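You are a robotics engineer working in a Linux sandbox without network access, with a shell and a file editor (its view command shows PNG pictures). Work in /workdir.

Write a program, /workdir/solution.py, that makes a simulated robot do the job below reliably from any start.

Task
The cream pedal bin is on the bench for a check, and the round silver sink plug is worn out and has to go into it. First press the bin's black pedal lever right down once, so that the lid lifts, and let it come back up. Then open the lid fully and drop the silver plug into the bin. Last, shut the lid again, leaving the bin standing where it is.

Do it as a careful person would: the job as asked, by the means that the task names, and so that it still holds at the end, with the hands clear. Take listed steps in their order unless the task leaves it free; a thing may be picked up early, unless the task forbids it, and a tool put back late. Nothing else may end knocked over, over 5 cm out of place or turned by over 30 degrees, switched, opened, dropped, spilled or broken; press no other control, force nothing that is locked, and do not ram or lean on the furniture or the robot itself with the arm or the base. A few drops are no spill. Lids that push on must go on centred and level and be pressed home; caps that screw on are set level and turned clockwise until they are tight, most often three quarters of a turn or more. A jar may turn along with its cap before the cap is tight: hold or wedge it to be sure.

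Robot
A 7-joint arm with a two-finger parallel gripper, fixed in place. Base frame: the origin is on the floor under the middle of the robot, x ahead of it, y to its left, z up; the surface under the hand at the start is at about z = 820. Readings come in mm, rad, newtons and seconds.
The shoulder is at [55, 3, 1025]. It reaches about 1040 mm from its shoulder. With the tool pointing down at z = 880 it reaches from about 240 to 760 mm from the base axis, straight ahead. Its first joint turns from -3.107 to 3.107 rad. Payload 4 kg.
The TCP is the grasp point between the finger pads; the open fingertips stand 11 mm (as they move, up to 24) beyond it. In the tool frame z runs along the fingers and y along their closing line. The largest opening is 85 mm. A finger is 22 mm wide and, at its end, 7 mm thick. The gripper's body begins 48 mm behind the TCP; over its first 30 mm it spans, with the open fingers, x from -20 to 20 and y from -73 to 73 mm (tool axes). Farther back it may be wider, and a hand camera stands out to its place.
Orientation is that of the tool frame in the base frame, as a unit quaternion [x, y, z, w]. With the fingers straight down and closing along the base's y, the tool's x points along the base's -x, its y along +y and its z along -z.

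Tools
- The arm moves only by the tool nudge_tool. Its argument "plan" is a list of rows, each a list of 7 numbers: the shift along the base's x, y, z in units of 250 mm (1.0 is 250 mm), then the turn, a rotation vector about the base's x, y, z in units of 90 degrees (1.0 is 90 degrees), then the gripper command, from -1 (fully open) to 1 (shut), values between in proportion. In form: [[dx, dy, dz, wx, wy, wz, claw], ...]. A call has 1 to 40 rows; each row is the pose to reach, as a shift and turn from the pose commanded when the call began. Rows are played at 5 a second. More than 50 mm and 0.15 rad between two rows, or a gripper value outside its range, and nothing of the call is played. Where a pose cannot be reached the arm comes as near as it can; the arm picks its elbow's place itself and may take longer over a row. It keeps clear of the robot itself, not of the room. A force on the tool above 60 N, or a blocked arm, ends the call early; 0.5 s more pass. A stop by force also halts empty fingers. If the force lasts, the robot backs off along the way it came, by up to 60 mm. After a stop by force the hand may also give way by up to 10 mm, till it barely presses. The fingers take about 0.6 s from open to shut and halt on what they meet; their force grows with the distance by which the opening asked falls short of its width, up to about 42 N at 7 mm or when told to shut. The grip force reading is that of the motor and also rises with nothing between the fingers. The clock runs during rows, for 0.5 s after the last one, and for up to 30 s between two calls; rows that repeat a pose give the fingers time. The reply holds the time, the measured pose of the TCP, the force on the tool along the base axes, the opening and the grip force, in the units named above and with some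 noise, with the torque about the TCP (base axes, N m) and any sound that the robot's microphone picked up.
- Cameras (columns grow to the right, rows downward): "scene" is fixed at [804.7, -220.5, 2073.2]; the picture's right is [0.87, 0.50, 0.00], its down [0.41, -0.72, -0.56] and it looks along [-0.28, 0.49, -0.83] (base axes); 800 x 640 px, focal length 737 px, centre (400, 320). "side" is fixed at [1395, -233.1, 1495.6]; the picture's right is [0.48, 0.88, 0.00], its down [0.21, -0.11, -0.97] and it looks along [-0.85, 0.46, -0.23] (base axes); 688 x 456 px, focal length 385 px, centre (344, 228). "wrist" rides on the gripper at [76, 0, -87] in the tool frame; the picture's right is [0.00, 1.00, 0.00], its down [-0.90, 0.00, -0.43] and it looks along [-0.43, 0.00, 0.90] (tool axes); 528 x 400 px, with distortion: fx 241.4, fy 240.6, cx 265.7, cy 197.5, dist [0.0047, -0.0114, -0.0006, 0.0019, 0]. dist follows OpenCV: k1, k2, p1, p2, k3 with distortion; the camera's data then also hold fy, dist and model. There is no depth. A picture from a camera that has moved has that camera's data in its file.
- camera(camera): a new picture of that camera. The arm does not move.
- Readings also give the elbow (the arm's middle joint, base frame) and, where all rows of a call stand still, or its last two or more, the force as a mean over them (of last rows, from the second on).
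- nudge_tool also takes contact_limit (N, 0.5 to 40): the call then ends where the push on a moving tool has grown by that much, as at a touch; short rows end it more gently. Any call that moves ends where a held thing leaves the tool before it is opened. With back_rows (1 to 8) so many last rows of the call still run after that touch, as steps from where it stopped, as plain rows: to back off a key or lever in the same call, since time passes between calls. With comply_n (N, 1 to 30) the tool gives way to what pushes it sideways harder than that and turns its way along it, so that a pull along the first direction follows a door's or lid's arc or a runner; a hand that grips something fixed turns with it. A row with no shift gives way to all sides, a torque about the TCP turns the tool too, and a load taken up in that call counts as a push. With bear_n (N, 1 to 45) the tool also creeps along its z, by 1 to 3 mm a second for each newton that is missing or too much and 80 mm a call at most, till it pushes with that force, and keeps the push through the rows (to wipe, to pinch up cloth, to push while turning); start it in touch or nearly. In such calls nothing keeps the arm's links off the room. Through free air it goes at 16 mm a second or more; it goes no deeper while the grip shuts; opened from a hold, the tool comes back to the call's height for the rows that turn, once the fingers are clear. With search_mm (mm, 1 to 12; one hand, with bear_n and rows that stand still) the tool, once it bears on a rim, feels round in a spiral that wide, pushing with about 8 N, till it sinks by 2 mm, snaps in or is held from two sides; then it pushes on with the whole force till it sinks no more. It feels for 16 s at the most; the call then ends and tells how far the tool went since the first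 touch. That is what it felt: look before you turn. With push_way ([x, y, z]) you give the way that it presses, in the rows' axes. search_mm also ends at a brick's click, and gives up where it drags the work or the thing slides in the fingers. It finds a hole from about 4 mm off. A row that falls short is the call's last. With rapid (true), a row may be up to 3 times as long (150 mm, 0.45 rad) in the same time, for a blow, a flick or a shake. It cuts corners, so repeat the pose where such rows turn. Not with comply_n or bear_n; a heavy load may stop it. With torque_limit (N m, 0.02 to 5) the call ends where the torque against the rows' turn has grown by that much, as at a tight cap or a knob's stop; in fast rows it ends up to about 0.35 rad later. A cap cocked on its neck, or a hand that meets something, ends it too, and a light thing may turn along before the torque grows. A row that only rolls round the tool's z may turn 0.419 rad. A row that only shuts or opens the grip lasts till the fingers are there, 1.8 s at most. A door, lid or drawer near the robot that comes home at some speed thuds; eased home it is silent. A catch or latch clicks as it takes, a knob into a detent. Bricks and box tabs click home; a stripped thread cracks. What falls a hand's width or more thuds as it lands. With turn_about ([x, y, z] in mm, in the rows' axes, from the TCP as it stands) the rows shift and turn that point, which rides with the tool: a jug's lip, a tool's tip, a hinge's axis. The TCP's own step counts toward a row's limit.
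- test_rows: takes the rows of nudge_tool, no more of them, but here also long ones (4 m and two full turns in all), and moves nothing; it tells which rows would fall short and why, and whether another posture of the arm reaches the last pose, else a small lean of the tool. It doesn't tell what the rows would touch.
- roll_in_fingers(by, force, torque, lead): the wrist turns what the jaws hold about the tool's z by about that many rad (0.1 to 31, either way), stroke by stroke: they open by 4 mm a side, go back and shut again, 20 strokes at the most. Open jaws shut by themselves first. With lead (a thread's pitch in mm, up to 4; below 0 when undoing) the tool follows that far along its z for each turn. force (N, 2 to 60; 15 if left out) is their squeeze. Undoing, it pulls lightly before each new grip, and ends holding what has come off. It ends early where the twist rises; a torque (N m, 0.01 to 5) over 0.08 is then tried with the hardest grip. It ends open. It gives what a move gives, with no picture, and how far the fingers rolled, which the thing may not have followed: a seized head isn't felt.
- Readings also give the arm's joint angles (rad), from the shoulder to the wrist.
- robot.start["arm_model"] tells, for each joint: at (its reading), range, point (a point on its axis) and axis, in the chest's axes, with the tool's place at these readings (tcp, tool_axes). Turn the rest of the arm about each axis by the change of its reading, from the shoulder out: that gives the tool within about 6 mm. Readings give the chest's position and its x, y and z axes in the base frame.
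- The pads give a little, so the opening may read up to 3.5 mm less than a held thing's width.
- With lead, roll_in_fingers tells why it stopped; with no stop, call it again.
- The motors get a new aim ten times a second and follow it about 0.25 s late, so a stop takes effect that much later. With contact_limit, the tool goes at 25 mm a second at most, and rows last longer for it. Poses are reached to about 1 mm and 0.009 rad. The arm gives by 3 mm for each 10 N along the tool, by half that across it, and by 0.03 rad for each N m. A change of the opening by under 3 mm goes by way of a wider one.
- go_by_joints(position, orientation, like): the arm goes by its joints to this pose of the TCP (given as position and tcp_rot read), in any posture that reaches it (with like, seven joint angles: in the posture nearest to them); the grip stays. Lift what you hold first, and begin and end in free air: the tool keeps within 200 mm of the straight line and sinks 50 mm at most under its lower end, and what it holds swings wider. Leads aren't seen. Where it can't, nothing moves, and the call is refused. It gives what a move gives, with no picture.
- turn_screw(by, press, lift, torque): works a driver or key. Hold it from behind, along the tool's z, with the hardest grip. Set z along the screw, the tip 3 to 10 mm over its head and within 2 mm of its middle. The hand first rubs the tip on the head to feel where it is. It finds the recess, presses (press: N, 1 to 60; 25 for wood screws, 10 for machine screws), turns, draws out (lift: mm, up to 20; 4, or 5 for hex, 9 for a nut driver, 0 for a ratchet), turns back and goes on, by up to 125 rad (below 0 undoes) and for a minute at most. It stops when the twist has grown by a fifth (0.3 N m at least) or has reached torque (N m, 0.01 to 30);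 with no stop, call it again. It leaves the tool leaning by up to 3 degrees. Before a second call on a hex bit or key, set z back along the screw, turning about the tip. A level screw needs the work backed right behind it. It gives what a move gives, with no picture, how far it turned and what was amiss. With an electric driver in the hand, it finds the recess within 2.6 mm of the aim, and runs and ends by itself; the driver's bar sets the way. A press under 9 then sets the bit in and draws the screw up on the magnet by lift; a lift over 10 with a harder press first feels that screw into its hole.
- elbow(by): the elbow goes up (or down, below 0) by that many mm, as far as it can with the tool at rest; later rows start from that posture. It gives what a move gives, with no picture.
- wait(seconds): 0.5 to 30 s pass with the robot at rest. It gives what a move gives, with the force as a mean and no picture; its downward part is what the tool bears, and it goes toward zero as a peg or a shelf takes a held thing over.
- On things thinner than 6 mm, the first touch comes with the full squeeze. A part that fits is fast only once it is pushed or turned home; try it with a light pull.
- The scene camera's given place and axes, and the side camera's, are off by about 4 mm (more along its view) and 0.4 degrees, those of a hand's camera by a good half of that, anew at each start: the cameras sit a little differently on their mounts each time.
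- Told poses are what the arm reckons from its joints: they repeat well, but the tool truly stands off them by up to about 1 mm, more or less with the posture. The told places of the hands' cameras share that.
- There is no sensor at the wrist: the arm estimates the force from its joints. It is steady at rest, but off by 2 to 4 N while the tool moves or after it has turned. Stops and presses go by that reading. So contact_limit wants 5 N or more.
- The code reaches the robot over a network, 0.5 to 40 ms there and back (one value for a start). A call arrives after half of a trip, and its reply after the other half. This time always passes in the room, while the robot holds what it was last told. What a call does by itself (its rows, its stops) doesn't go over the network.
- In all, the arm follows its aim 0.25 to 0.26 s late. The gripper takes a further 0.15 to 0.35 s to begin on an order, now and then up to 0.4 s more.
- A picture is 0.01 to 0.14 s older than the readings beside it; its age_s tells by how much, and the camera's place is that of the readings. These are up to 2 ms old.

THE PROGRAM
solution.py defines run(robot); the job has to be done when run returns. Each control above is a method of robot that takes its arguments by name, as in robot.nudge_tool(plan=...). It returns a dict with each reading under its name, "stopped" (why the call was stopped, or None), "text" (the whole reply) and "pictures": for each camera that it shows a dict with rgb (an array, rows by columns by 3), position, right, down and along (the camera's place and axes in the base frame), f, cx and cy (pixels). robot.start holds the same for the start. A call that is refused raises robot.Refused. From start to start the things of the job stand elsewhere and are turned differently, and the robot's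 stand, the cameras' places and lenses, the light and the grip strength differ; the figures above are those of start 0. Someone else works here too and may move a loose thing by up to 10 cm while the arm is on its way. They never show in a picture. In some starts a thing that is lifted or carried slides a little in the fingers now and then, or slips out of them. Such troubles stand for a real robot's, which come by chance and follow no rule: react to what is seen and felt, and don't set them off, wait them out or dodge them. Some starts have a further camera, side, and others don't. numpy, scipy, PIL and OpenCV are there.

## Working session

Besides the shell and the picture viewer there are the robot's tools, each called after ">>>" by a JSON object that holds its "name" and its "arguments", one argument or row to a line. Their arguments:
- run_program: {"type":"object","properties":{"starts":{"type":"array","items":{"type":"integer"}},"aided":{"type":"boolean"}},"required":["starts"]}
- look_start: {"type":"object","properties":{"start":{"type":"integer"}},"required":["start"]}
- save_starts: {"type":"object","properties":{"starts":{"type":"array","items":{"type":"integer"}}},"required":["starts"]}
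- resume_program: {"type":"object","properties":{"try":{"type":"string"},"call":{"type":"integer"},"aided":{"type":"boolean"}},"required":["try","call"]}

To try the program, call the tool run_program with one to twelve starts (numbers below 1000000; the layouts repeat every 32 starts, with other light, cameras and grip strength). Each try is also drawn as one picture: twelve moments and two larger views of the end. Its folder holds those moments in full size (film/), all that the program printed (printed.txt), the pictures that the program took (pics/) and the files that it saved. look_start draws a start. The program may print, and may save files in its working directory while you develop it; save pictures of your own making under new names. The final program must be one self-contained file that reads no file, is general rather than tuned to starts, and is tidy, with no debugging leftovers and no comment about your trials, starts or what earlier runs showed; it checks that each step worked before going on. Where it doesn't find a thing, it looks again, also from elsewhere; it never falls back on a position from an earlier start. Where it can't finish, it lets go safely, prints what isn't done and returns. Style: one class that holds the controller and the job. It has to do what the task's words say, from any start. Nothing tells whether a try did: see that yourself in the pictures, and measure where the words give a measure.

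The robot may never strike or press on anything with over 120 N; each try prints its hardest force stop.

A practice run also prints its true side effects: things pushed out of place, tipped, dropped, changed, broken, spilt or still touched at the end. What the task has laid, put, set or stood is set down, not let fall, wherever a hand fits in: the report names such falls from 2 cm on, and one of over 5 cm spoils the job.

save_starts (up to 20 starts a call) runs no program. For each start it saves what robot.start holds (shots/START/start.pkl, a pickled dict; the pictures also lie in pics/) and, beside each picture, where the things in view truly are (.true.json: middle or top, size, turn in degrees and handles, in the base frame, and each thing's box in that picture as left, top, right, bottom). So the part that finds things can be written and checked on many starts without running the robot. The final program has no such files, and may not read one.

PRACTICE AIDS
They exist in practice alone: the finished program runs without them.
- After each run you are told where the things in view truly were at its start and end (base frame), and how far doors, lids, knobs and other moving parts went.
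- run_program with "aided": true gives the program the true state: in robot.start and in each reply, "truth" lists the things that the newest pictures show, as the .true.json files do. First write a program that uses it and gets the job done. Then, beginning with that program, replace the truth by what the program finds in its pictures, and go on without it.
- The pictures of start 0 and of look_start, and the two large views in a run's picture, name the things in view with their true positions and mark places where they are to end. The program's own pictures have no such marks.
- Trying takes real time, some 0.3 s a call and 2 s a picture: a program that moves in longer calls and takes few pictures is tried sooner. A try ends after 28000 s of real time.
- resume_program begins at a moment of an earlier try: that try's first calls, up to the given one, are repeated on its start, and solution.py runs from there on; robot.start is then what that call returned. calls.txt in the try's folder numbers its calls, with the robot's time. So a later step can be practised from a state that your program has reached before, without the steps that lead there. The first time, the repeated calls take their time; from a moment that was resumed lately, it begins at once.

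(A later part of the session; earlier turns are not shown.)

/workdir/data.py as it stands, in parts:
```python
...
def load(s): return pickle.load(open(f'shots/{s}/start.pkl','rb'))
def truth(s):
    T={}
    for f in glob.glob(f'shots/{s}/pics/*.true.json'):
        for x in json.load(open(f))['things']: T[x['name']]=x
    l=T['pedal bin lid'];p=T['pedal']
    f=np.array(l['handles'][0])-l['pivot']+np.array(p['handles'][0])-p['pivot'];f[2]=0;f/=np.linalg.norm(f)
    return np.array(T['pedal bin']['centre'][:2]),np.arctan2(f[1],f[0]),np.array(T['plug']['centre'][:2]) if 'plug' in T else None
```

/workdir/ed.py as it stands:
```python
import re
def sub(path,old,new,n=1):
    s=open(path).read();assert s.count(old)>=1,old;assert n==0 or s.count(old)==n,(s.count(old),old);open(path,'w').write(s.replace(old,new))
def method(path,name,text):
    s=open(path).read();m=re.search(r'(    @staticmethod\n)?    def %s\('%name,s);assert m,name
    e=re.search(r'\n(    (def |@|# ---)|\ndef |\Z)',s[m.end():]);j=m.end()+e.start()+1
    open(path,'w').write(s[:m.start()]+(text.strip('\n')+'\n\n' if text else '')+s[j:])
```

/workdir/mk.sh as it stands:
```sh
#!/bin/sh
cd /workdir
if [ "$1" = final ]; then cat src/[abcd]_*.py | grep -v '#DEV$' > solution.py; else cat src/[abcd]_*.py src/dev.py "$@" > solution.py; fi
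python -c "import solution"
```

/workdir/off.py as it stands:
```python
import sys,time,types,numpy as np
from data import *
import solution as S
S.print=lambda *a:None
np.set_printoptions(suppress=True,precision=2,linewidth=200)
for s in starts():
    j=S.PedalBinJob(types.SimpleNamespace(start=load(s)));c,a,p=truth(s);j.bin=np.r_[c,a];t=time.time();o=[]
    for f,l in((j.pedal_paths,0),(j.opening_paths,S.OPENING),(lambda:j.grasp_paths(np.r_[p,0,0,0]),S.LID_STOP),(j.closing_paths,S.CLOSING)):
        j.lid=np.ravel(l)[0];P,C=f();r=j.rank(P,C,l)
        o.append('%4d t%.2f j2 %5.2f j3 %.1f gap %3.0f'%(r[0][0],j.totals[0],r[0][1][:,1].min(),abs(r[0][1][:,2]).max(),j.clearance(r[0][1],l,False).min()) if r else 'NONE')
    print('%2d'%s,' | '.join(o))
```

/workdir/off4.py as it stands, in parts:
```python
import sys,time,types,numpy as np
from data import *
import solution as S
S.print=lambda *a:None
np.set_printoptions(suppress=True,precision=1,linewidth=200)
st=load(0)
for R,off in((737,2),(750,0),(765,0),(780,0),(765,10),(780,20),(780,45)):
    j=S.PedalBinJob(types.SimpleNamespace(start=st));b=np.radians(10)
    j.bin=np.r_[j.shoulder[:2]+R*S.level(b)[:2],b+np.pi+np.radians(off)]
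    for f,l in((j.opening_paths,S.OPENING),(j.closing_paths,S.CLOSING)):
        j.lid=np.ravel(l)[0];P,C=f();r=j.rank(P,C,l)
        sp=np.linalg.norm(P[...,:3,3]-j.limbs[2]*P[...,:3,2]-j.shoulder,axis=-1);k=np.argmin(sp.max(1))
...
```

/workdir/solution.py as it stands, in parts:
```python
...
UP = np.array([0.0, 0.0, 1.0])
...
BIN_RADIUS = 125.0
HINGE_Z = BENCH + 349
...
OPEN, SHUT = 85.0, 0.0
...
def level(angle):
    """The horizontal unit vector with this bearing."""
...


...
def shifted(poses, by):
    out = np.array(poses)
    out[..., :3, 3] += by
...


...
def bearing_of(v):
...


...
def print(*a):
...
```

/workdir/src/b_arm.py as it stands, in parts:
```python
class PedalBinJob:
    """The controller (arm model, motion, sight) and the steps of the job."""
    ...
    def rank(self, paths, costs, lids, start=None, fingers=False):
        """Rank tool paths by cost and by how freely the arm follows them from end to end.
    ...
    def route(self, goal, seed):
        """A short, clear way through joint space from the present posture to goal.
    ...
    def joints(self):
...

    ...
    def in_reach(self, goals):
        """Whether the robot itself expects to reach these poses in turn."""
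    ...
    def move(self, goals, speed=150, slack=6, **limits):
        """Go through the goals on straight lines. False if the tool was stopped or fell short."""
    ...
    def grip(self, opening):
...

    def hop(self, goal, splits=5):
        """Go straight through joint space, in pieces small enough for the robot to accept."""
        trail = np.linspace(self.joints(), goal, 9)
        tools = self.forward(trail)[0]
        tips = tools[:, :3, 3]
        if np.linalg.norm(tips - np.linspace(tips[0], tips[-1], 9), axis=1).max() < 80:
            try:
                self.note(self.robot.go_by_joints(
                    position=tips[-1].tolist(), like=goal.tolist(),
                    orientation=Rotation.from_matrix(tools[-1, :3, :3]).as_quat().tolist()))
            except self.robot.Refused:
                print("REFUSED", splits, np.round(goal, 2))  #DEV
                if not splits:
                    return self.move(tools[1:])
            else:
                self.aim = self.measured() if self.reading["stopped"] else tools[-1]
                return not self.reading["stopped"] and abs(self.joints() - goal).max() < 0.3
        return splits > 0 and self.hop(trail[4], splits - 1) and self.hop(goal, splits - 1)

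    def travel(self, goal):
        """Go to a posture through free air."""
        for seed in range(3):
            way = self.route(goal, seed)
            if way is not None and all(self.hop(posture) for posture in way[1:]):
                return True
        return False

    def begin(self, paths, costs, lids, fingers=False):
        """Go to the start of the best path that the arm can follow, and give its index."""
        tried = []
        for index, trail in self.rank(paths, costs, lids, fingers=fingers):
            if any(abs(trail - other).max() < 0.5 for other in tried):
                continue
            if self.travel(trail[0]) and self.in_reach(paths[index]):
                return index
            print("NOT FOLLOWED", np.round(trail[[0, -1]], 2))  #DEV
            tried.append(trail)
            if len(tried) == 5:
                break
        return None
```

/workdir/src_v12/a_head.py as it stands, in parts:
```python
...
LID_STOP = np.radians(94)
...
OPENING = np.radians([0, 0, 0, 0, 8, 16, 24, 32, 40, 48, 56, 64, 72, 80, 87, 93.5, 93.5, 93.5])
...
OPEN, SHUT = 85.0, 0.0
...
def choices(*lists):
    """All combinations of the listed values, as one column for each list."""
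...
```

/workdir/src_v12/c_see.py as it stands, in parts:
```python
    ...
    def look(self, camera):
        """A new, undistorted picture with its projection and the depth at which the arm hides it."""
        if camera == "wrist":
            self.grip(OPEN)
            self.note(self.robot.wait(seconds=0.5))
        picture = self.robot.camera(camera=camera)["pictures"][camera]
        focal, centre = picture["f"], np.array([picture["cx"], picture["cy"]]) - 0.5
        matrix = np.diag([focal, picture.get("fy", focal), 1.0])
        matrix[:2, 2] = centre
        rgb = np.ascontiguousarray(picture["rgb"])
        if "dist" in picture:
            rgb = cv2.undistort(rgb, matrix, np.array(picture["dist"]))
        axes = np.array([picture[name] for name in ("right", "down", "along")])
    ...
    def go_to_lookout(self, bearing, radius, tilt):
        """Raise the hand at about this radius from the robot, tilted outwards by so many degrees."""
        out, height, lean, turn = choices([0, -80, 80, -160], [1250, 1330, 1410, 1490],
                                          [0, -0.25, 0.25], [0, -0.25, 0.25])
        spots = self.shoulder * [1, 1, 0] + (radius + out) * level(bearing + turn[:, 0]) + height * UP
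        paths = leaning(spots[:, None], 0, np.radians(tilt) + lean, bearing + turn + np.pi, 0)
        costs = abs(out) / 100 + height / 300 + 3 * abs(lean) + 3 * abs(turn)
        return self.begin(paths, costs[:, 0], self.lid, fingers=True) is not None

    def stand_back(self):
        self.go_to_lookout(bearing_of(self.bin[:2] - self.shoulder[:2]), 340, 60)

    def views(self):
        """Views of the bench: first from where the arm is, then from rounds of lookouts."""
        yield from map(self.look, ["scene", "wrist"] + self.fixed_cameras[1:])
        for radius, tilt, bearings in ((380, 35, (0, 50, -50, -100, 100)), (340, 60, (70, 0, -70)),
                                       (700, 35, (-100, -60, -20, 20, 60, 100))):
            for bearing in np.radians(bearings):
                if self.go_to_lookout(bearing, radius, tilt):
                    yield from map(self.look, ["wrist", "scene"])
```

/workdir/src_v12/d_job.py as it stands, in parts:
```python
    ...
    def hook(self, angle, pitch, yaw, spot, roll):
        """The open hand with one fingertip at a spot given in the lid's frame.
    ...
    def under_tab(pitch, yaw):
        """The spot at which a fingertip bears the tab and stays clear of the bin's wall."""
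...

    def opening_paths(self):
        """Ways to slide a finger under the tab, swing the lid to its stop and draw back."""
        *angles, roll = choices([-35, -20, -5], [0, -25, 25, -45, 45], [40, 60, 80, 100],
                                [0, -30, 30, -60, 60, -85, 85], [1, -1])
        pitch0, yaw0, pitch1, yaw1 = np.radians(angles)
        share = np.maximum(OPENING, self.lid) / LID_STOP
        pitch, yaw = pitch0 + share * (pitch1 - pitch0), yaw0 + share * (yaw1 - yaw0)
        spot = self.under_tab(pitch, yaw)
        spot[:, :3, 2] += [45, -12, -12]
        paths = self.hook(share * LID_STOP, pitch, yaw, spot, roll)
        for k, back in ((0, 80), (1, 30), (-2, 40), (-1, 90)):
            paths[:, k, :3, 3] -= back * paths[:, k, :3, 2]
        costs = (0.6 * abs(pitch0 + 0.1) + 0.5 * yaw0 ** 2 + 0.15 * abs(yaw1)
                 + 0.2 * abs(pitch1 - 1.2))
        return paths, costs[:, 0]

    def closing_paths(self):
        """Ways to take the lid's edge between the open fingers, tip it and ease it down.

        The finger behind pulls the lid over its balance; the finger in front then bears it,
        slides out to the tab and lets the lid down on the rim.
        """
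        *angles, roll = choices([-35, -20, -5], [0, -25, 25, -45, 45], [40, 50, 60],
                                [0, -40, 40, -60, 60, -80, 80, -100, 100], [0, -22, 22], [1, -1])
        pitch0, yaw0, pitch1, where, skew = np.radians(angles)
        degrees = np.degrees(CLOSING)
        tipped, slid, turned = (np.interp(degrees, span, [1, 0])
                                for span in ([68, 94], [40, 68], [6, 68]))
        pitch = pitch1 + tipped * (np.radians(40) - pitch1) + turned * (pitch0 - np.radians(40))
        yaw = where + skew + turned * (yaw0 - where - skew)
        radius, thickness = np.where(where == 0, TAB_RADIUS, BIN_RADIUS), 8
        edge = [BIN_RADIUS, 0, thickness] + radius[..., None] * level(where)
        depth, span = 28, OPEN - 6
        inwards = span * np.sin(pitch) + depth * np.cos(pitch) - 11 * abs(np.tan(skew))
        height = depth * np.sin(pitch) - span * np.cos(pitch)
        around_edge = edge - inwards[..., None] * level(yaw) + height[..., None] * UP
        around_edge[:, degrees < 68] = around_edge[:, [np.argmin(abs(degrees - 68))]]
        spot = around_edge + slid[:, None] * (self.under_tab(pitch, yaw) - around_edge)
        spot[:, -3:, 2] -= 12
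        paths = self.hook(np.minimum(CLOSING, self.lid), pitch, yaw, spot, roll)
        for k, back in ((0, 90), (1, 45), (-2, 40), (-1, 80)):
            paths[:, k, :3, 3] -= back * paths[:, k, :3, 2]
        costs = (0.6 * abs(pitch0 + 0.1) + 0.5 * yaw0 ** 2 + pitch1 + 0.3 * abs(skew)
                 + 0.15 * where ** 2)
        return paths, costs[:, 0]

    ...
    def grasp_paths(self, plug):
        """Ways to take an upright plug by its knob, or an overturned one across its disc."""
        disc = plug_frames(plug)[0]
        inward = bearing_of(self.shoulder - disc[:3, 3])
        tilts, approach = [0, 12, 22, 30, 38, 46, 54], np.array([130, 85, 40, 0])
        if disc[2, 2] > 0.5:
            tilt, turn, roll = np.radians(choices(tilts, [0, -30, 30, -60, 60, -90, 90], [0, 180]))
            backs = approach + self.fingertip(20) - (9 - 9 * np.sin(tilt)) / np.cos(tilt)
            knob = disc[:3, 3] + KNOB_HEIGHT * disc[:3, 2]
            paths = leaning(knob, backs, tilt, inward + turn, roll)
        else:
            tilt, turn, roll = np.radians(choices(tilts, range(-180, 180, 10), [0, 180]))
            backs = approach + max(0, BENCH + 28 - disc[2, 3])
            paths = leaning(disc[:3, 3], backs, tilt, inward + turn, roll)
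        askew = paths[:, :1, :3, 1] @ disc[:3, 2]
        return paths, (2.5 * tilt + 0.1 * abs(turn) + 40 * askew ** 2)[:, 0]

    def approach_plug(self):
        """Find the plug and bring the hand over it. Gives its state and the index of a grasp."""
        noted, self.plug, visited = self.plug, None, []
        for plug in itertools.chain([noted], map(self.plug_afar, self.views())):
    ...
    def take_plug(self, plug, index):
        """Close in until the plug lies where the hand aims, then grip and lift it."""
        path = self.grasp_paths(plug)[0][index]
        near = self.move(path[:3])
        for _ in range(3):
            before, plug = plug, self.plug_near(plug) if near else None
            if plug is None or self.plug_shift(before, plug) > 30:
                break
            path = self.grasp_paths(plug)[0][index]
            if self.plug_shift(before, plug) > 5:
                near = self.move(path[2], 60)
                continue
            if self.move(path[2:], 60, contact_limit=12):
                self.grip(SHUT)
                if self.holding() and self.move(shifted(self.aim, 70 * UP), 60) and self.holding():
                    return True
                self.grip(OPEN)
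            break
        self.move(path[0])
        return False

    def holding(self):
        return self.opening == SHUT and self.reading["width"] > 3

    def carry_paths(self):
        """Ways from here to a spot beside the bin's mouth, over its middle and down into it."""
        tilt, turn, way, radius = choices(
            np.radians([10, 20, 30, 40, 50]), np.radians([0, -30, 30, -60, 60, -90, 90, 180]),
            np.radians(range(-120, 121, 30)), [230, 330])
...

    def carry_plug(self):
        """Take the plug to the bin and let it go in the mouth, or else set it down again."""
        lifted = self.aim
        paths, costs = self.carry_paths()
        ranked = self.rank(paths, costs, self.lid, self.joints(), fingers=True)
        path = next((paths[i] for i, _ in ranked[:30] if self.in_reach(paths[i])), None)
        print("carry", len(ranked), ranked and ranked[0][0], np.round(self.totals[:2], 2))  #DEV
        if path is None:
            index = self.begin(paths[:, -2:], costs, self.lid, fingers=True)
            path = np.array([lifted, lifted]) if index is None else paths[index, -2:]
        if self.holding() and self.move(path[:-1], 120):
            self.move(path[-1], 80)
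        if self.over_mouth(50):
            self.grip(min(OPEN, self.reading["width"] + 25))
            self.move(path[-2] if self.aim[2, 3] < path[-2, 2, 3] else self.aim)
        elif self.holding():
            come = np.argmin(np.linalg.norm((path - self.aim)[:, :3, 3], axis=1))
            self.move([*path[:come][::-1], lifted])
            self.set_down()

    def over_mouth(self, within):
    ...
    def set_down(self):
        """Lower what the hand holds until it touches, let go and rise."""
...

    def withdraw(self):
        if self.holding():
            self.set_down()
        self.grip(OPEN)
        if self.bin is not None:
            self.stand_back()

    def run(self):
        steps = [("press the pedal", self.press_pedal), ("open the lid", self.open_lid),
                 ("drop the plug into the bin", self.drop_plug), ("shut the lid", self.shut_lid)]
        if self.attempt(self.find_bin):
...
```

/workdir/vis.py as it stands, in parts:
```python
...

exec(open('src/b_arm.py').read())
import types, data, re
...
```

```bash
cd /workdir && python - <<'E'
from ed import *
D='src/d_job.py'
method(D,'opening_paths','''
    def opening_paths(self):
        """Ways to slide a finger under the tab, swing the lid to its stop and draw back.

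        At the end of the arm's reach the lid is only brought past its balance.
        """
        *angles, roll = choices([94, 87], [-35, -20, -5], [0, -25, 25, -45, 45],
                                [40, 60, 80, 100], [0, -30, 30, -60, 60, -85, 85], [1, -1])
        last, pitch0, yaw0, pitch1, yaw1 = np.radians(angles)
        share = np.clip(OPENING, self.lid, last) / LID_STOP
        pitch, yaw = pitch0 + share * (pitch1 - pitch0), yaw0 + share * (yaw1 - yaw0)
        spot = self.under_tab(pitch, yaw)
        spot[:, :3, 2] += [45, -12, -12]
        paths = self.hook(share * LID_STOP, pitch, yaw, spot, roll)
        for k, back in ((0, 80), (1, 30), (-2, 40), (-1, 90)):
            paths[:, k, :3, 3] -= back * paths[:, k, :3, 2]
        costs = (0.6 * abs(pitch0 + 0.1) + 0.5 * yaw0 ** 2 + 0.15 * abs(yaw1)
                 + 0.2 * abs(pitch1 - 1.2) + 8 * (LID_STOP - last))
        return paths, costs[:, 0]
''')
sub(D,'[0, -25, 25, -45, 45], [40, 50, 60],','[0, -25, 25, -45, 45], [40, 50, 60, 68],')
sub(D,'''        pitch = pitch1 + tipped * (np.radians(40) - pitch1) + turned * (pitch0 - np.radians(40))
''','''        steep = np.maximum(pitch1 - np.radians(60), 0)
        bearing_pitch = np.radians(40) + 1.5 * steep
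        pitch = pitch1 + tipped * (bearing_pitch - pitch1) + turned * (pitch0 - bearing_pitch)
''')
sub(D,'depth, span = 28, OPEN - 6','depth, span = 28 - 50 * steep, OPEN - 6')
sub(D,'+ 0.15 * where ** 2)','+ 0.15 * where ** 2 + 8 * steep)')
E
sh mk.sh; python off4.py; python off.py
```

```text
737 2 opening_paths 200 1.17 limit 731 n 516 1620 [485. 462. 468. 473. 502. 525. 544. 557. 565. 570. 574. 583. 599. 628. 664. 664. 632. 592.]
737 2 closing_paths 200 3.31 limit 731 n 490 3228 [599. 629. 661. 651. 647. 651. 662. 670. 658. 627. 583. 527. 486. 481. 528. 497. 492. 488. 487.]
750 0 opening_paths 200 1.08 limit 731 n 476 1620 [508. 485. 490. 495. 523. 547. 566. 578. 586. 590. 593. 600. 614. 641. 676. 676. 643. 603.]
750 0 closing_paths 200 4.08 limit 731 n 312 3018 [620. 649. 680. 671. 668. 672. 684. 693. 680. 647. 599. 540. 493. 483. 526. 495. 490. 483. 480.]
765 0 opening_paths 200 1.36 limit 731 n 428 1620 [518. 496. 502. 507. 535. 559. 577. 590. 597. 602. 605. 612. 627. 653. 688. 688. 654. 614.]
765 0 closing_paths 200 4.4 limit 731 n 200 3018 [632. 662. 693. 684. 681. 686. 698. 706. 692. 658. 610. 550. 504. 494. 538. 507. 502. 495. 491.]
780 0 opening_paths 200 2.06 limit 731 n 240 1678 [528. 508. 514. 518. 547. 571. 589. 602. 609. 614. 617. 624. 639. 665. 700. 700. 666. 625.]
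780 0 closing_paths 111 4.69 limit 731 n 100 3018 [645. 675. 707. 698. 695. 699. 711. 719. 704. 670. 620. 560. 514. 505. 549. 518. 514. 506. 501.]
765 10 opening_paths 200 1.35 limit 731 n 416 1620 [451. 436. 448. 454. 480. 503. 522. 536. 547. 556. 567. 582. 606. 642. 685. 685. 653. 614.]
765 10 closing_paths 200 3.03 limit 731 n 460 2364 [586. 621. 657. 643. 636. 637. 645. 656. 652. 633. 600. 557. 509. 462. 439. 396. 389. 361. 335.]
780 20 opening_paths 200 2.19 limit 731 n 176 1060 [583. 546. 551. 559. 570. 583. 595. 599. 599. 597. 596. 601. 619. 654. 700. 700. 670. 633.]
780 20 closing_paths 200 2.69 limit 731 n 666 2798 [540. 582. 625. 610. 603. 608. 623. 631. 625. 604. 573. 537. 514. 526. 580. 549. 545. 539. 537.]
780 45 opening_paths 200 1.52 limit 731 n 60 1592 [403. 405. 429. 435. 451. 471. 492. 515. 539. 562. 586. 610. 636. 665. 693. 693. 663. 628.]
780 45 closing_paths 200 2.17 limit 731 n 666 2420 [469. 512. 555. 550. 547. 547. 552. 557. 557. 552. 544. 525. 510. 504. 517. 487. 482. 460. 441.]
 0   66 t1.17 j2  0.76 j3 0.0 gap  50 |  637 t0.89 j2  0.35 j3 1.4 gap  57 |   28 t1.37 j2  0.78 j3 0.0 gap  97 | 2383 t1.94 j2  0.35 j3 1.4 gap  36
 1   78 t1.31 j2  0.83 j3 0.0 gap  47 |  641 t0.95 j2  0.34 j3 0.0 gap  51 |   42 t1.64 j2  0.89 j3 0.0 gap  90 | 2385 t1.78 j2  0.28 j3 0.6 gap  43
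 2   78 t1.42 j2  0.36 j3 0.1 gap  47 |  140 t1.26 j2  0.34 j3 2.4 gap  53 |    0 t0.24 j2  0.71 j3 0.0 gap  89 | 2177 t2.27 j2  0.42 j3 2.7 gap  37
 3   90 t1.55 j2  0.78 j3 0.0 gap  47 |  698 t1.00 j2  0.33 j3 0.0 gap  51 |    0 t0.38 j2  0.33 j3 0.0 gap 102 | 2608 t1.86 j2  0.37 j3 0.8 gap  43
 4   66 t1.17 j2  0.75 j3 1.5 gap  50 |   42 t0.98 j2  0.51 j3 1.9 gap  55 |    1 t0.27 j2  0.79 j3 1.3 gap 102 | 2515 t3.09 j2  0.16 j3 0.7 gap  30
 5   66 t1.19 j2  0.73 j3 0.0 gap  50 |  600 t1.03 j2  0.23 j3 0.8 gap  58 |    0 t0.26 j2  0.37 j3 0.0 gap 102 | 2226 t2.02 j2  0.25 j3 0.3 gap  33
 6   66 t1.26 j2  0.26 j3 0.3 gap  50 |  658 t0.95 j2  0.21 j3 0.3 gap  59 |    0 t0.31 j2  0.31 j3 0.0 gap 102 | 2508 t2.50 j2  0.44 j3 2.3 gap  39
 7   66 t1.16 j2  0.46 j3 0.1 gap  50 |  603 t0.64 j2  0.49 j3 0.9 gap  64 |   14 t0.93 j2  0.65 j3 0.0 gap  62 | 2169 t1.95 j2  0.50 j3 2.4 gap  42
 8   66 t1.33 j2  0.72 j3 0.0 gap  50 |  714 t1.05 j2  0.40 j3 0.2 gap  59 |    5 t0.60 j2  0.91 j3 0.0 gap 102 | 2605 t2.00 j2  0.41 j3 1.9 gap  36
 9   66 t1.18 j2  0.65 j3 0.0 gap  50 |  599 t1.01 j2  0.22 j3 0.8 gap  58 |    1 t0.39 j2  0.70 j3 1.6 gap 102 | 2398 t1.88 j2  0.53 j3 1.9 gap  40
10   66 t1.14 j2  0.53 j3 0.1 gap  50 |  603 t0.67 j2  0.55 j3 0.8 gap  64 |    0 t0.40 j2  0.55 j3 0.0 gap 102 | 2169 t1.99 j2  0.51 j3 2.3 gap  42
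11   66 t1.21 j2  0.78 j3 0.0 gap  50 |  651 t0.84 j2  0.34 j3 0.9 gap  59 |   45 t1.61 j2  0.91 j3 0.0 gap  50 | 2382 t1.80 j2  0.45 j3 1.8 gap  36
12   66 t1.07 j2  0.57 j3 0.1 gap  50 |  602 t0.67 j2  0.56 j3 0.8 gap  64 |   14 t0.79 j2  0.90 j3 0.0 gap 102 | 2176 t2.00 j2  0.45 j3 2.3 gap  42
13   66 t1.10 j2  0.52 j3 0.1 gap  50 |  698 t1.29 j2  0.37 j3 1.7 gap  51 |    0 t0.31 j2  0.53 j3 0.0 gap 102 | 1096 t2.25 j2  0.18 j3 0.8 gap  40
14   66 t1.10 j2  0.43 j3 0.1 gap  50 |  602 t0.73 j2  0.42 j3 1.0 gap  64 |    1 t0.54 j2  0.68 j3 1.6 gap 102 | 2176 t1.96 j2  0.45 j3 2.5 gap  42
15   78 t1.26 j2  0.74 j3 0.0 gap  47 |  641 t0.87 j2  0.29 j3 0.1 gap  51 |    5 t0.43 j2  0.91 j3 0.0 gap 102 | 2385 t1.83 j2  0.27 j3 0.8 gap  43
16   66 t1.19 j2  0.67 j3 0.0 gap  50 |  586 t1.08 j2  0.19 j3 0.2 gap  53 |    0 t0.23 j2  0.55 j3 0.0 gap 102 | 2185 t1.99 j2  0.50 j3 2.2 gap  39
17   66 t1.16 j2  0.76 j3 0.0 gap  50 |  694 t0.91 j2  0.30 j3 1.4 gap  57 |    1 t1.86 j2  0.64 j3 1.9 gap 102 | 2604 t1.93 j2  0.42 j3 1.9 gap  36
18   66 t1.14 j2  0.37 j3 0.1 gap  50 |  308 t1.22 j2  0.26 j3 0.1 gap  60 |    0 t0.37 j2  0.79 j3 0.0 gap 102 | 2176 t1.93 j2  0.43 j3 2.6 gap  42
19   66 t1.11 j2  0.33 j3 0.2 gap  50 |  658 t0.94 j2  0.28 j3 0.2 gap  59 |   31 t1.17 j2  0.91 j3 0.0 gap  67 | 1216 t2.68 j2  0.60 j3 2.3 gap  38
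```

```bash
cd /workdir && python - <<'E'
from ed import *
D='src/d_job.py';B='src/b_arm.py';C='src/c_see.py'
method(B,'travel','''
    def travel(self, goal):
        """Go to a posture through free air."""
        for seed in range(3):
            way = None if self.slipped() else self.route(goal, seed)
            if way is not None and all(self.hop(posture) for posture in way[1:]):
                return True
        return False
''')
sub(B,'''            if len(tried) == 5:''','''            if len(tried) == 5 or self.slipped():''')
sub(B,'''    def hop(self''','''    def holding(self):
        return self.opening == SHUT and self.reading["width"] > 3

    def slipped(self):
        return self.opening == SHUT and not self.holding()

    def hop(self''')
method(D,'holding','')
method(D,'carry_plug','''
    def carry_plug(self):
        """Take the plug to the bin and let it go in the mouth, or else set it down again."""
        lifted = self.joints()
        paths, costs = self.carry_paths()
        ranked = self.rank(paths, costs, self.lid, lifted, fingers=True)
        path = next((paths[i] for i, _ in ranked[:30] if self.in_reach(paths[i])), None)
        print("carry", len(ranked), ranked and ranked[0][0], np.round(self.totals[:2], 2))  #DEV
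        if path is None:
            index = self.begin(paths[:, -2:], costs, self.lid, fingers=True)
            path = None if index is None else paths[index, -2:]
        if path is not None and self.move(path[:-1], 120):
            self.move(path[-1], 80)
        if self.over_mouth(50):
            self.grip(min(OPEN, self.reading["width"] + 25))
            self.move(shifted(self.aim, max(HINGE_Z + 90 - self.aim[2, 3], 0) * UP))
        elif self.holding():
            self.travel(lifted)
            self.set_down()
''')
sub(D,'''        askew = paths[:, :1, :3, 1] @ disc[:3, 2]
        return paths, (2.5 * tilt + 0.1 * abs(turn) + 40 * askew ** 2)[:, 0]
''','''        askew = paths[:, :1, :3, 1] @ disc[:3, 2]
        knuckles = paths[:, -1, :2] @ np.array([[0, 73, -55, 1], [0, -73, -55, 1]]).T
        gap = np.linalg.norm(knuckles - self.bin[:2, None], axis=1).min(axis=1) - BIN_RADIUS
        costs = 2.5 * tilt + 0.1 * abs(turn) + 40 * askew ** 2
        return paths, costs[:, 0] + (np.maximum(35 - gap, 0) / 12) ** 2
''')
sub(D,'''            if self.move(path[2:], 60, contact_limit=12):
''','''            self.grip(OPEN if plug[4] else 50)
            if self.move(path[2:], 60, contact_limit=12):
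''')
method(D,'withdraw','''
    def withdraw(self):
        """Set down what the hand still holds, and draw it up and away from the bin."""
        if self.holding():
            self.set_down()
        self.grip(OPEN)
        if self.bin is not None and self.lid == 0:
            away = level(bearing_of(self.aim[:2, 3] - self.bin[:2]))
            self.move(shifted(self.aim, 40 * away + 120 * UP))
''')
sub(C,'''        return self.begin(paths, costs[:, 0], self.lid, fingers=True) is not None''','''        self.grip(OPEN)
        return self.begin(paths, costs[:, 0], self.lid, fingers=True) is not None''')
sub(C,'> 1700','> 2000')
E
sh mk.sh; grep -h "left the tool" runs/*/log.txt runs/*/printed.txt | cut -c1-200; grep -l "left the tool" runs/*/log.txt runs/*/printed.txt
cat > off5.py <<'E'
import sys,time,types,numpy as np
from data import *
import solution as S
S.print=lambda *a:None
np.set_printoptions(suppress=True,precision=1,linewidth=200)
for known in (0,1):
  for radius,tilt,bs in eval(sys.argv[1]):
    for b in bs:
        st=load(9);j=S.PedalBinJob(types.SimpleNamespace(start=st));c,a,p=truth(9)
        if known: j.bin=np.r_[c,a];j.lid=S.LID_STOP
        def begin(P,C,l,fingers):
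            r=j.rank(P,C,l,fingers=True)
            if not r: return print(known,radius,tilt,b,'none')
            T=P[r[0][0],0];print(known,radius,tilt,b,'r %.0f z %.0f tilt %.0f'%(np.linalg.norm(T[:2,3]-j.shoulder[:2]),T[2,3],np.degrees(np.arccos(-T[2,2]))),r[0][1][0],round(j.totals[0],1))
        j.begin=begin;j.go_to_lookout(np.radians(b),radius,tilt)
E
python off5.py "((380,35,(0,50,-100,100)),(340,60,(70,0)),(700,35,(-100,-20,20,100)),(500,30,(0,100)),(600,55,(70,0)))"
```

```text
   1375.6 [498.2, 632.3, 925.5] F [0.97, -1.88, 0.45] w 0.0 q [0.8, 1.01, -0.53, 0.78, 0.54, 1.06, -0.22] STOP stopped in row 8: the held thing left the tool; the commanded pose is now the measured on
   1675.7 [495.3, 633.8, 928.6] F [-1.5, 1.72, -0.8] w 0.0 q [1.05, 1.02, -0.0, 0.65, 0.23, 1.16, -0.67] STOP stopped in row 8: the held thing left the tool; the commanded pose is now the measured one
   520.2 [410.5, 687.0, 884.6] F [1.2, -0.4, -0.7] w 0.0 q [1.19, 1.05, 0.01, 0.72, 0.24, 1.07, -0.7] STOP stopped in row 7: the held thing left the tool; the commanded pose is now the measured one   
   112.8 [392.3, 717.2, 1467.7] F [-0.9, 0.4, -2.4] w 0.0 q [1.31, 0.57, -0.01, 0.51, 0.68, 0.81, -0.48] STOP the held thing left the tool; the commanded pose is now the measured one thud  
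runs/010_start0/log.txt
runs/010_start11/log.txt
runs/012_start43/log.txt
0 380 35 0 r 380 z 1330 tilt 35 [-2.1  0.2 -2.4  1.3  0.3  1.5 -0.2] 5.0
0 380 35 50 r 380 z 1330 tilt 35 [-1.2  0.2 -2.4  1.3  0.3  1.5 -0.2] 5.0
0 380 35 -100 r 380 z 1330 tilt 35 [ 0.4  0.3  2.6  1.3 -0.4  1.5  0.4] 5.3
0 380 35 100 r 460 z 1410 tilt 35 [ 0.9  0.3 -1.5  0.6  0.8  1.9 -0.3] 8.2
0 340 60 70 r 340 z 1250 tilt 60 [-0.8  0.7 -2.8  2.1  1.   1.  -1. ] 6.0
0 340 60 0 r 420 z 1330 tilt 60 [-1.8  0.5 -2.6  1.7  1.   1.1 -0.8] 5.9
0 700 35 -100 r 700 z 1330 tilt 49 [-1.7  0.4 -0.   0.7 -0.   1.1  0. ] 5.4
0 700 35 -20 r 700 z 1330 tilt 49 [-0.4  0.4 -0.   0.7 -0.   1.1  0. ] 5.4
0 700 35 20 r 700 z 1330 tilt 49 [ 0.3  0.4 -0.   0.7 -0.   1.1  0. ] 5.4
0 700 35 100 r 700 z 1330 tilt 49 [ 1.5  0.5 -0.7  0.7  0.5  1.2 -0.2] 5.5
0 500 30 0 r 500 z 1330 tilt 30 [-0.6  0.3 -1.   0.8  0.4  1.6 -0.2] 5.0
0 500 30 100 r 500 z 1330 tilt 30 [ 0.9  0.3 -1.   0.8  0.4  1.6 -0.2] 5.8
0 600 55 70 r 600 z 1330 tilt 55 [ 0.3  0.3 -1.4  1.2  0.6  0.9 -0.4] 4.8
0 600 55 0 r 600 z 1330 tilt 55 [-1.   0.3 -1.4  1.2  0.6  0.9 -0.4] 4.8
1 380 35 0 r 380 z 1250 tilt 35 [-1.6  0.5 -2.4  1.6  0.7  1.4 -0.6] 4.7
1 380 35 50 r 380 z 1250 tilt 35 [-0.7  0.5 -2.4  1.6  0.7  1.4 -0.6] 4.6
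1 380 35 -100 r 380 z 1250 tilt 35 [-0.1  0.5  2.5  1.6 -0.7  1.5  0.7] 4.8
1 380 35 100 r 460 z 1250 tilt 21 [ 0.7  0.3 -1.3  1.1  0.4  1.6 -0.3] 7.0
1 340 60 70 r 420 z 1250 tilt 60 [-0.6  0.6 -2.5  2.   1.2  1.  -1. ] 5.6
1 340 60 0 r 420 z 1250 tilt 60 [-1.8  0.6 -2.5  2.   1.2  1.  -1. ] 5.6
1 700 35 -100 r 700 z 1250 tilt 35 [-1.7  0.6 -0.   0.5 -0.   1.4  0. ] 4.5
1 700 35 -20 r 700 z 1250 tilt 35 [-0.4  0.6 -0.   0.5 -0.   1.4  0. ] 4.4
1 700 35 20 r 700 z 1250 tilt 35 [ 0.3  0.6 -0.   0.5 -0.   1.4  0. ] 5.4
1 700 35 100 r 700 z 1250 tilt 35 [ 1.6  0.6 -0.6  0.5  0.5  1.4 -0.1] 4.6
1 500 30 0 r 500 z 1250 tilt 30 [-0.9  0.3 -1.3  1.2  0.5  1.4 -0.3] 4.5
1 500 30 100 r 500 z 1250 tilt 30 [ 0.6  0.3 -1.3  1.2  0.5  1.4 -0.3] 5.3
1 600 55 70 r 600 z 1250 tilt 55 [ 0.2  0.3 -1.4  1.5  0.8  0.7 -0.6] 4.6
1 600 55 0 r 600 z 1250 tilt 55 [-1.   0.3 -1.4  1.5  0.8  0.7 -0.6] 4.6
```

```bash
cd /workdir && python - <<'E'
from ed import *
C='src/c_see.py'
sub(C,'self.shoulder[:2]), 340, 60)','self.shoulder[:2]), 420, 75)')
sub(C,'((380, 35, (0, 50, -50, -100, 100)), (340, 60, (70, 0, -70)),','((460, 32, (0, 50, -50, -100, 100)), (560, 55, (70, 0, -70)),')
E
cat > x_forced.py <<'E'
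_op,_cl,_views,_init=PedalBinJob.opening_paths,PedalBinJob.closing_paths,PedalBinJob.views,PedalBinJob.__init__
def op(self):
    P,C=_op(self);C[:len(C)//2]+=5*(self.lid==0);return P,C
def cl(self):
    P,C=_cl(self);C+=6*((np.arange(len(C))//54)%4!=3);return P,C
def views(self):
    for v in _views(self):
        if v['on hand']: yield v
def init(self,robot):
    _init(self,robot);self.fixed_cameras=['scene']
PedalBinJob.opening_paths,PedalBinJob.closing_paths,PedalBinJob.views,PedalBinJob.__init__=op,cl,views,init
E
sh mk.sh x_forced.py
```

```text
(no output)
```

>>> {"name": "run_program", "arguments": {
  "starts": [36,51,34,45],
  "aided": true
}}

```text
start 36: the program ran to its end; ended at 215 s after 112 calls; force stops 0; side effects: none; picture: runs/013_start36/film.png
truly, at the start (base frame, mm): pedal middle [643.0, 39.0, 859.0], turned to -0.0 degrees (shut 0.0, open 6.0); pedal bin lid middle [791.0, 55.0, 1183.0], turned to -0.0 degrees (shut 0.0, open 94.0); plug middle [451.0, 250.0, 833.0], turned 3.0 degrees; pedal bin middle [792.0, 55.0, 992.0], turned -84.0 degrees
truly, at the end (base frame, mm): pedal middle [643.0, 39.0, 859.0], turned to -0.0 degrees (shut 0.0, open 6.0); pedal bin lid middle [791.0, 55.0, 1183.0], turned to -0.0 degrees (shut 0.0, open 94.0); plug middle [451.0, 250.0, 833.0], turned 3.0 degrees; pedal bin middle [792.0, 55.0, 992.0], turned -84.0 degrees
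truly, parts that move: pedal turns from 0 (shut) to 6 (open) degrees: -0 at the start, -0 to 6.5 on the way, -0 at the end; pedal bin lid turns from 0 (shut) to 94 (open) degrees: -0 at the start, -0 to 87 on the way, -0 at the end; spares drawer slides from 0 (shut) to 340 (open) mm: 0 at the start, 0 to 0 on the way, 0 at the end; check scale tare button slides from 0 (shut) to 2 (open) mm: -0 at the start, -0 to -0 on the way, -0 at the end
Stopped: the bin cannot be made out from near by. cpu 58
Not done: open the lid, drop the plug into the bin. cpu 62

start 51: the program ran to its end; ended at 244 s after 125 calls; force stops 0; side effects: none; picture: runs/013_start51/film.png
truly, at the start (base frame, mm): pedal middle [621.0, -231.0, 859.0], turned to -0.0 degrees (shut 0.0, open 6.0); pedal bin lid middle [732.0, -330.0, 1183.0], turned to -0.0 degrees (shut 0.0, open 94.0); plug middle [810.0, 240.0, 833.0], turned -86.0 degrees; pedal bin middle [733.0, -331.0, 992.0], turned -132.0 degrees
truly, at the end (base frame, mm): pedal middle [621.0, -231.0, 859.0], turned to -0.0 degrees (shut 0.0, open 6.0); pedal bin lid middle [732.0, -330.0, 1183.0], turned to -0.0 degrees (shut 0.0, open 94.0); plug middle [810.0, 240.0, 833.0], turned -86.0 degrees; pedal bin middle [733.0, -331.0, 992.0], turned -132.0 degrees
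truly, parts that move: pedal turns from 0 (shut) to 6 (open) degrees: -0 at the start, -0 to 6.5 on the way, -0 at the end; pedal bin lid turns from 0 (shut) to 94 (open) degrees: -0 at the start, -0 to 86.9 on the way, -0 at the end; spares drawer slides from 0 (shut) to 340 (open) mm: 0 at the start, 0 to 0 on the way, 0 at the end; check scale tare button slides from 0 (shut) to 2 (open) mm: -0 at the start, -0 to -0 on the way, -0 at the end
Stopped: the bin cannot be made out from near by. cpu 59
Not done: open the lid, drop the plug into the bin. cpu 63

start 34: the program ran to its end; ended at 280 s after 179 calls; force stops 0; side effects: none; picture: runs/013_start34/film.png
truly, at the start (base frame, mm): pedal middle [504.0, 146.0, 859.0], turned to -0.0 degrees (shut 0.0, open 6.0); pedal bin lid middle [645.0, 97.0, 1183.0], turned to -0.0 degrees (shut 0.0, open 94.0); plug middle [526.0, 352.0, 833.0], turned 86.0 degrees; pedal bin middle [646.0, 97.0, 992.0], turned -109.0 degrees; weed killer sachet middle [555.0, -250.0, 823.0], turned 13.0 degrees; weed killer sachet middle [680.0, -245.0, 823.0], turned 7.0 degrees; sponge middle [550.0, -375.0, 836.0]; rubber stamp middle [675.0, -365.0, 859.0], turned -90.0 degrees; spares drawer middle [412.0, -32.0, 701.0], slid to 0.0 (shut 0.0, open 340.0)
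truly, at the end (base frame, mm): pedal middle [504.0, 146.0, 859.0], turned to -0.0 degrees (shut 0.0, open 6.0); pedal bin lid middle [645.0, 97.0, 1183.0], turned to -0.0 degrees (shut 0.0, open 94.0); plug middle [526.0, 352.0, 833.0], turned 86.0 degrees; pedal bin middle [646.0, 97.0, 992.0], turned -109.0 degrees
truly, parts that move: pedal turns from 0 (shut) to 6 (open) degrees: -0 at the start, -0 to 6.5 on the way, -0 at the end; pedal bin lid turns from 0 (shut) to 94 (open) degrees: -0 at the start, -0 to 94 on the way, -0 at the end; spares drawer slides from 0 (shut) to 340 (open) mm: 0 at the start, 0 to 0 on the way, 0 at the end; check scale tare button slides from 0 (shut) to 2 (open) mm: -0 at the start, -0 to -0 on the way, -0 at the end; A-marked end flap turns from 0 (shut) to 150 (open) degrees: 110 at the start, 110 to 110 on the way, 110 at the end; emergency stop slides from 0 (shut) to 8 (open) mm: 0 at the start, 0 to 0 on the way, 0 at the end; belt stop button slides from 0 (shut) to 4 (open) mm: -0 at the start, -0 to -0 on the way, -0 at the end
Stopped: the plug is not seen within reach, nor in the bin. cpu 34
Not done: drop the plug into the bin. cpu 39

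start 45: the program ran to its end; ended at 283 s after 153 calls; force stops 0; side effects: none; picture: runs/013_start45/film.png
truly, at the start (base frame, mm): pedal middle [335.0, 546.0, 859.0], turned to -0.0 degrees (shut 0.0, open 6.0); pedal bin lid middle [479.0, 583.0, 1183.0], turned to -0.0 degrees (shut 0.0, open 94.0); plug middle [137.0, 509.0, 833.0], turned -41.0 degrees; pedal bin middle [480.0, 583.0, 992.0], turned -76.0 degrees
truly, at the end (base frame, mm): pedal middle [335.0, 546.0, 859.0], turned to -0.0 degrees (shut 0.0, open 6.0); pedal bin lid middle [479.0, 583.0, 1183.0], turned to -0.0 degrees (shut 0.0, open 94.0); plug middle [137.0, 509.0, 833.0], turned -41.0 degrees; pedal bin middle [480.0, 583.0, 992.0], turned -76.0 degrees
truly, parts that move: pedal turns from 0 (shut) to 6 (open) degrees: -0 at the start, -0 to 6.5 on the way, -0 at the end; pedal bin lid turns from 0 (shut) to 94 (open) degrees: -0 at the start, -0 to 88 on the way, -0 at the end; spares drawer slides from 0 (shut) to 340 (open) mm: 0 at the start, 0 to 0 on the way, 0 at the end; check scale tare button slides from 0 (shut) to 2 (open) mm: -0 at the start, -0 to -0 on the way, -0 at the end
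Stopped: the bin cannot be made out from near by. cpu 76
Not done: open the lid, drop the plug into the bin. cpu 80
```

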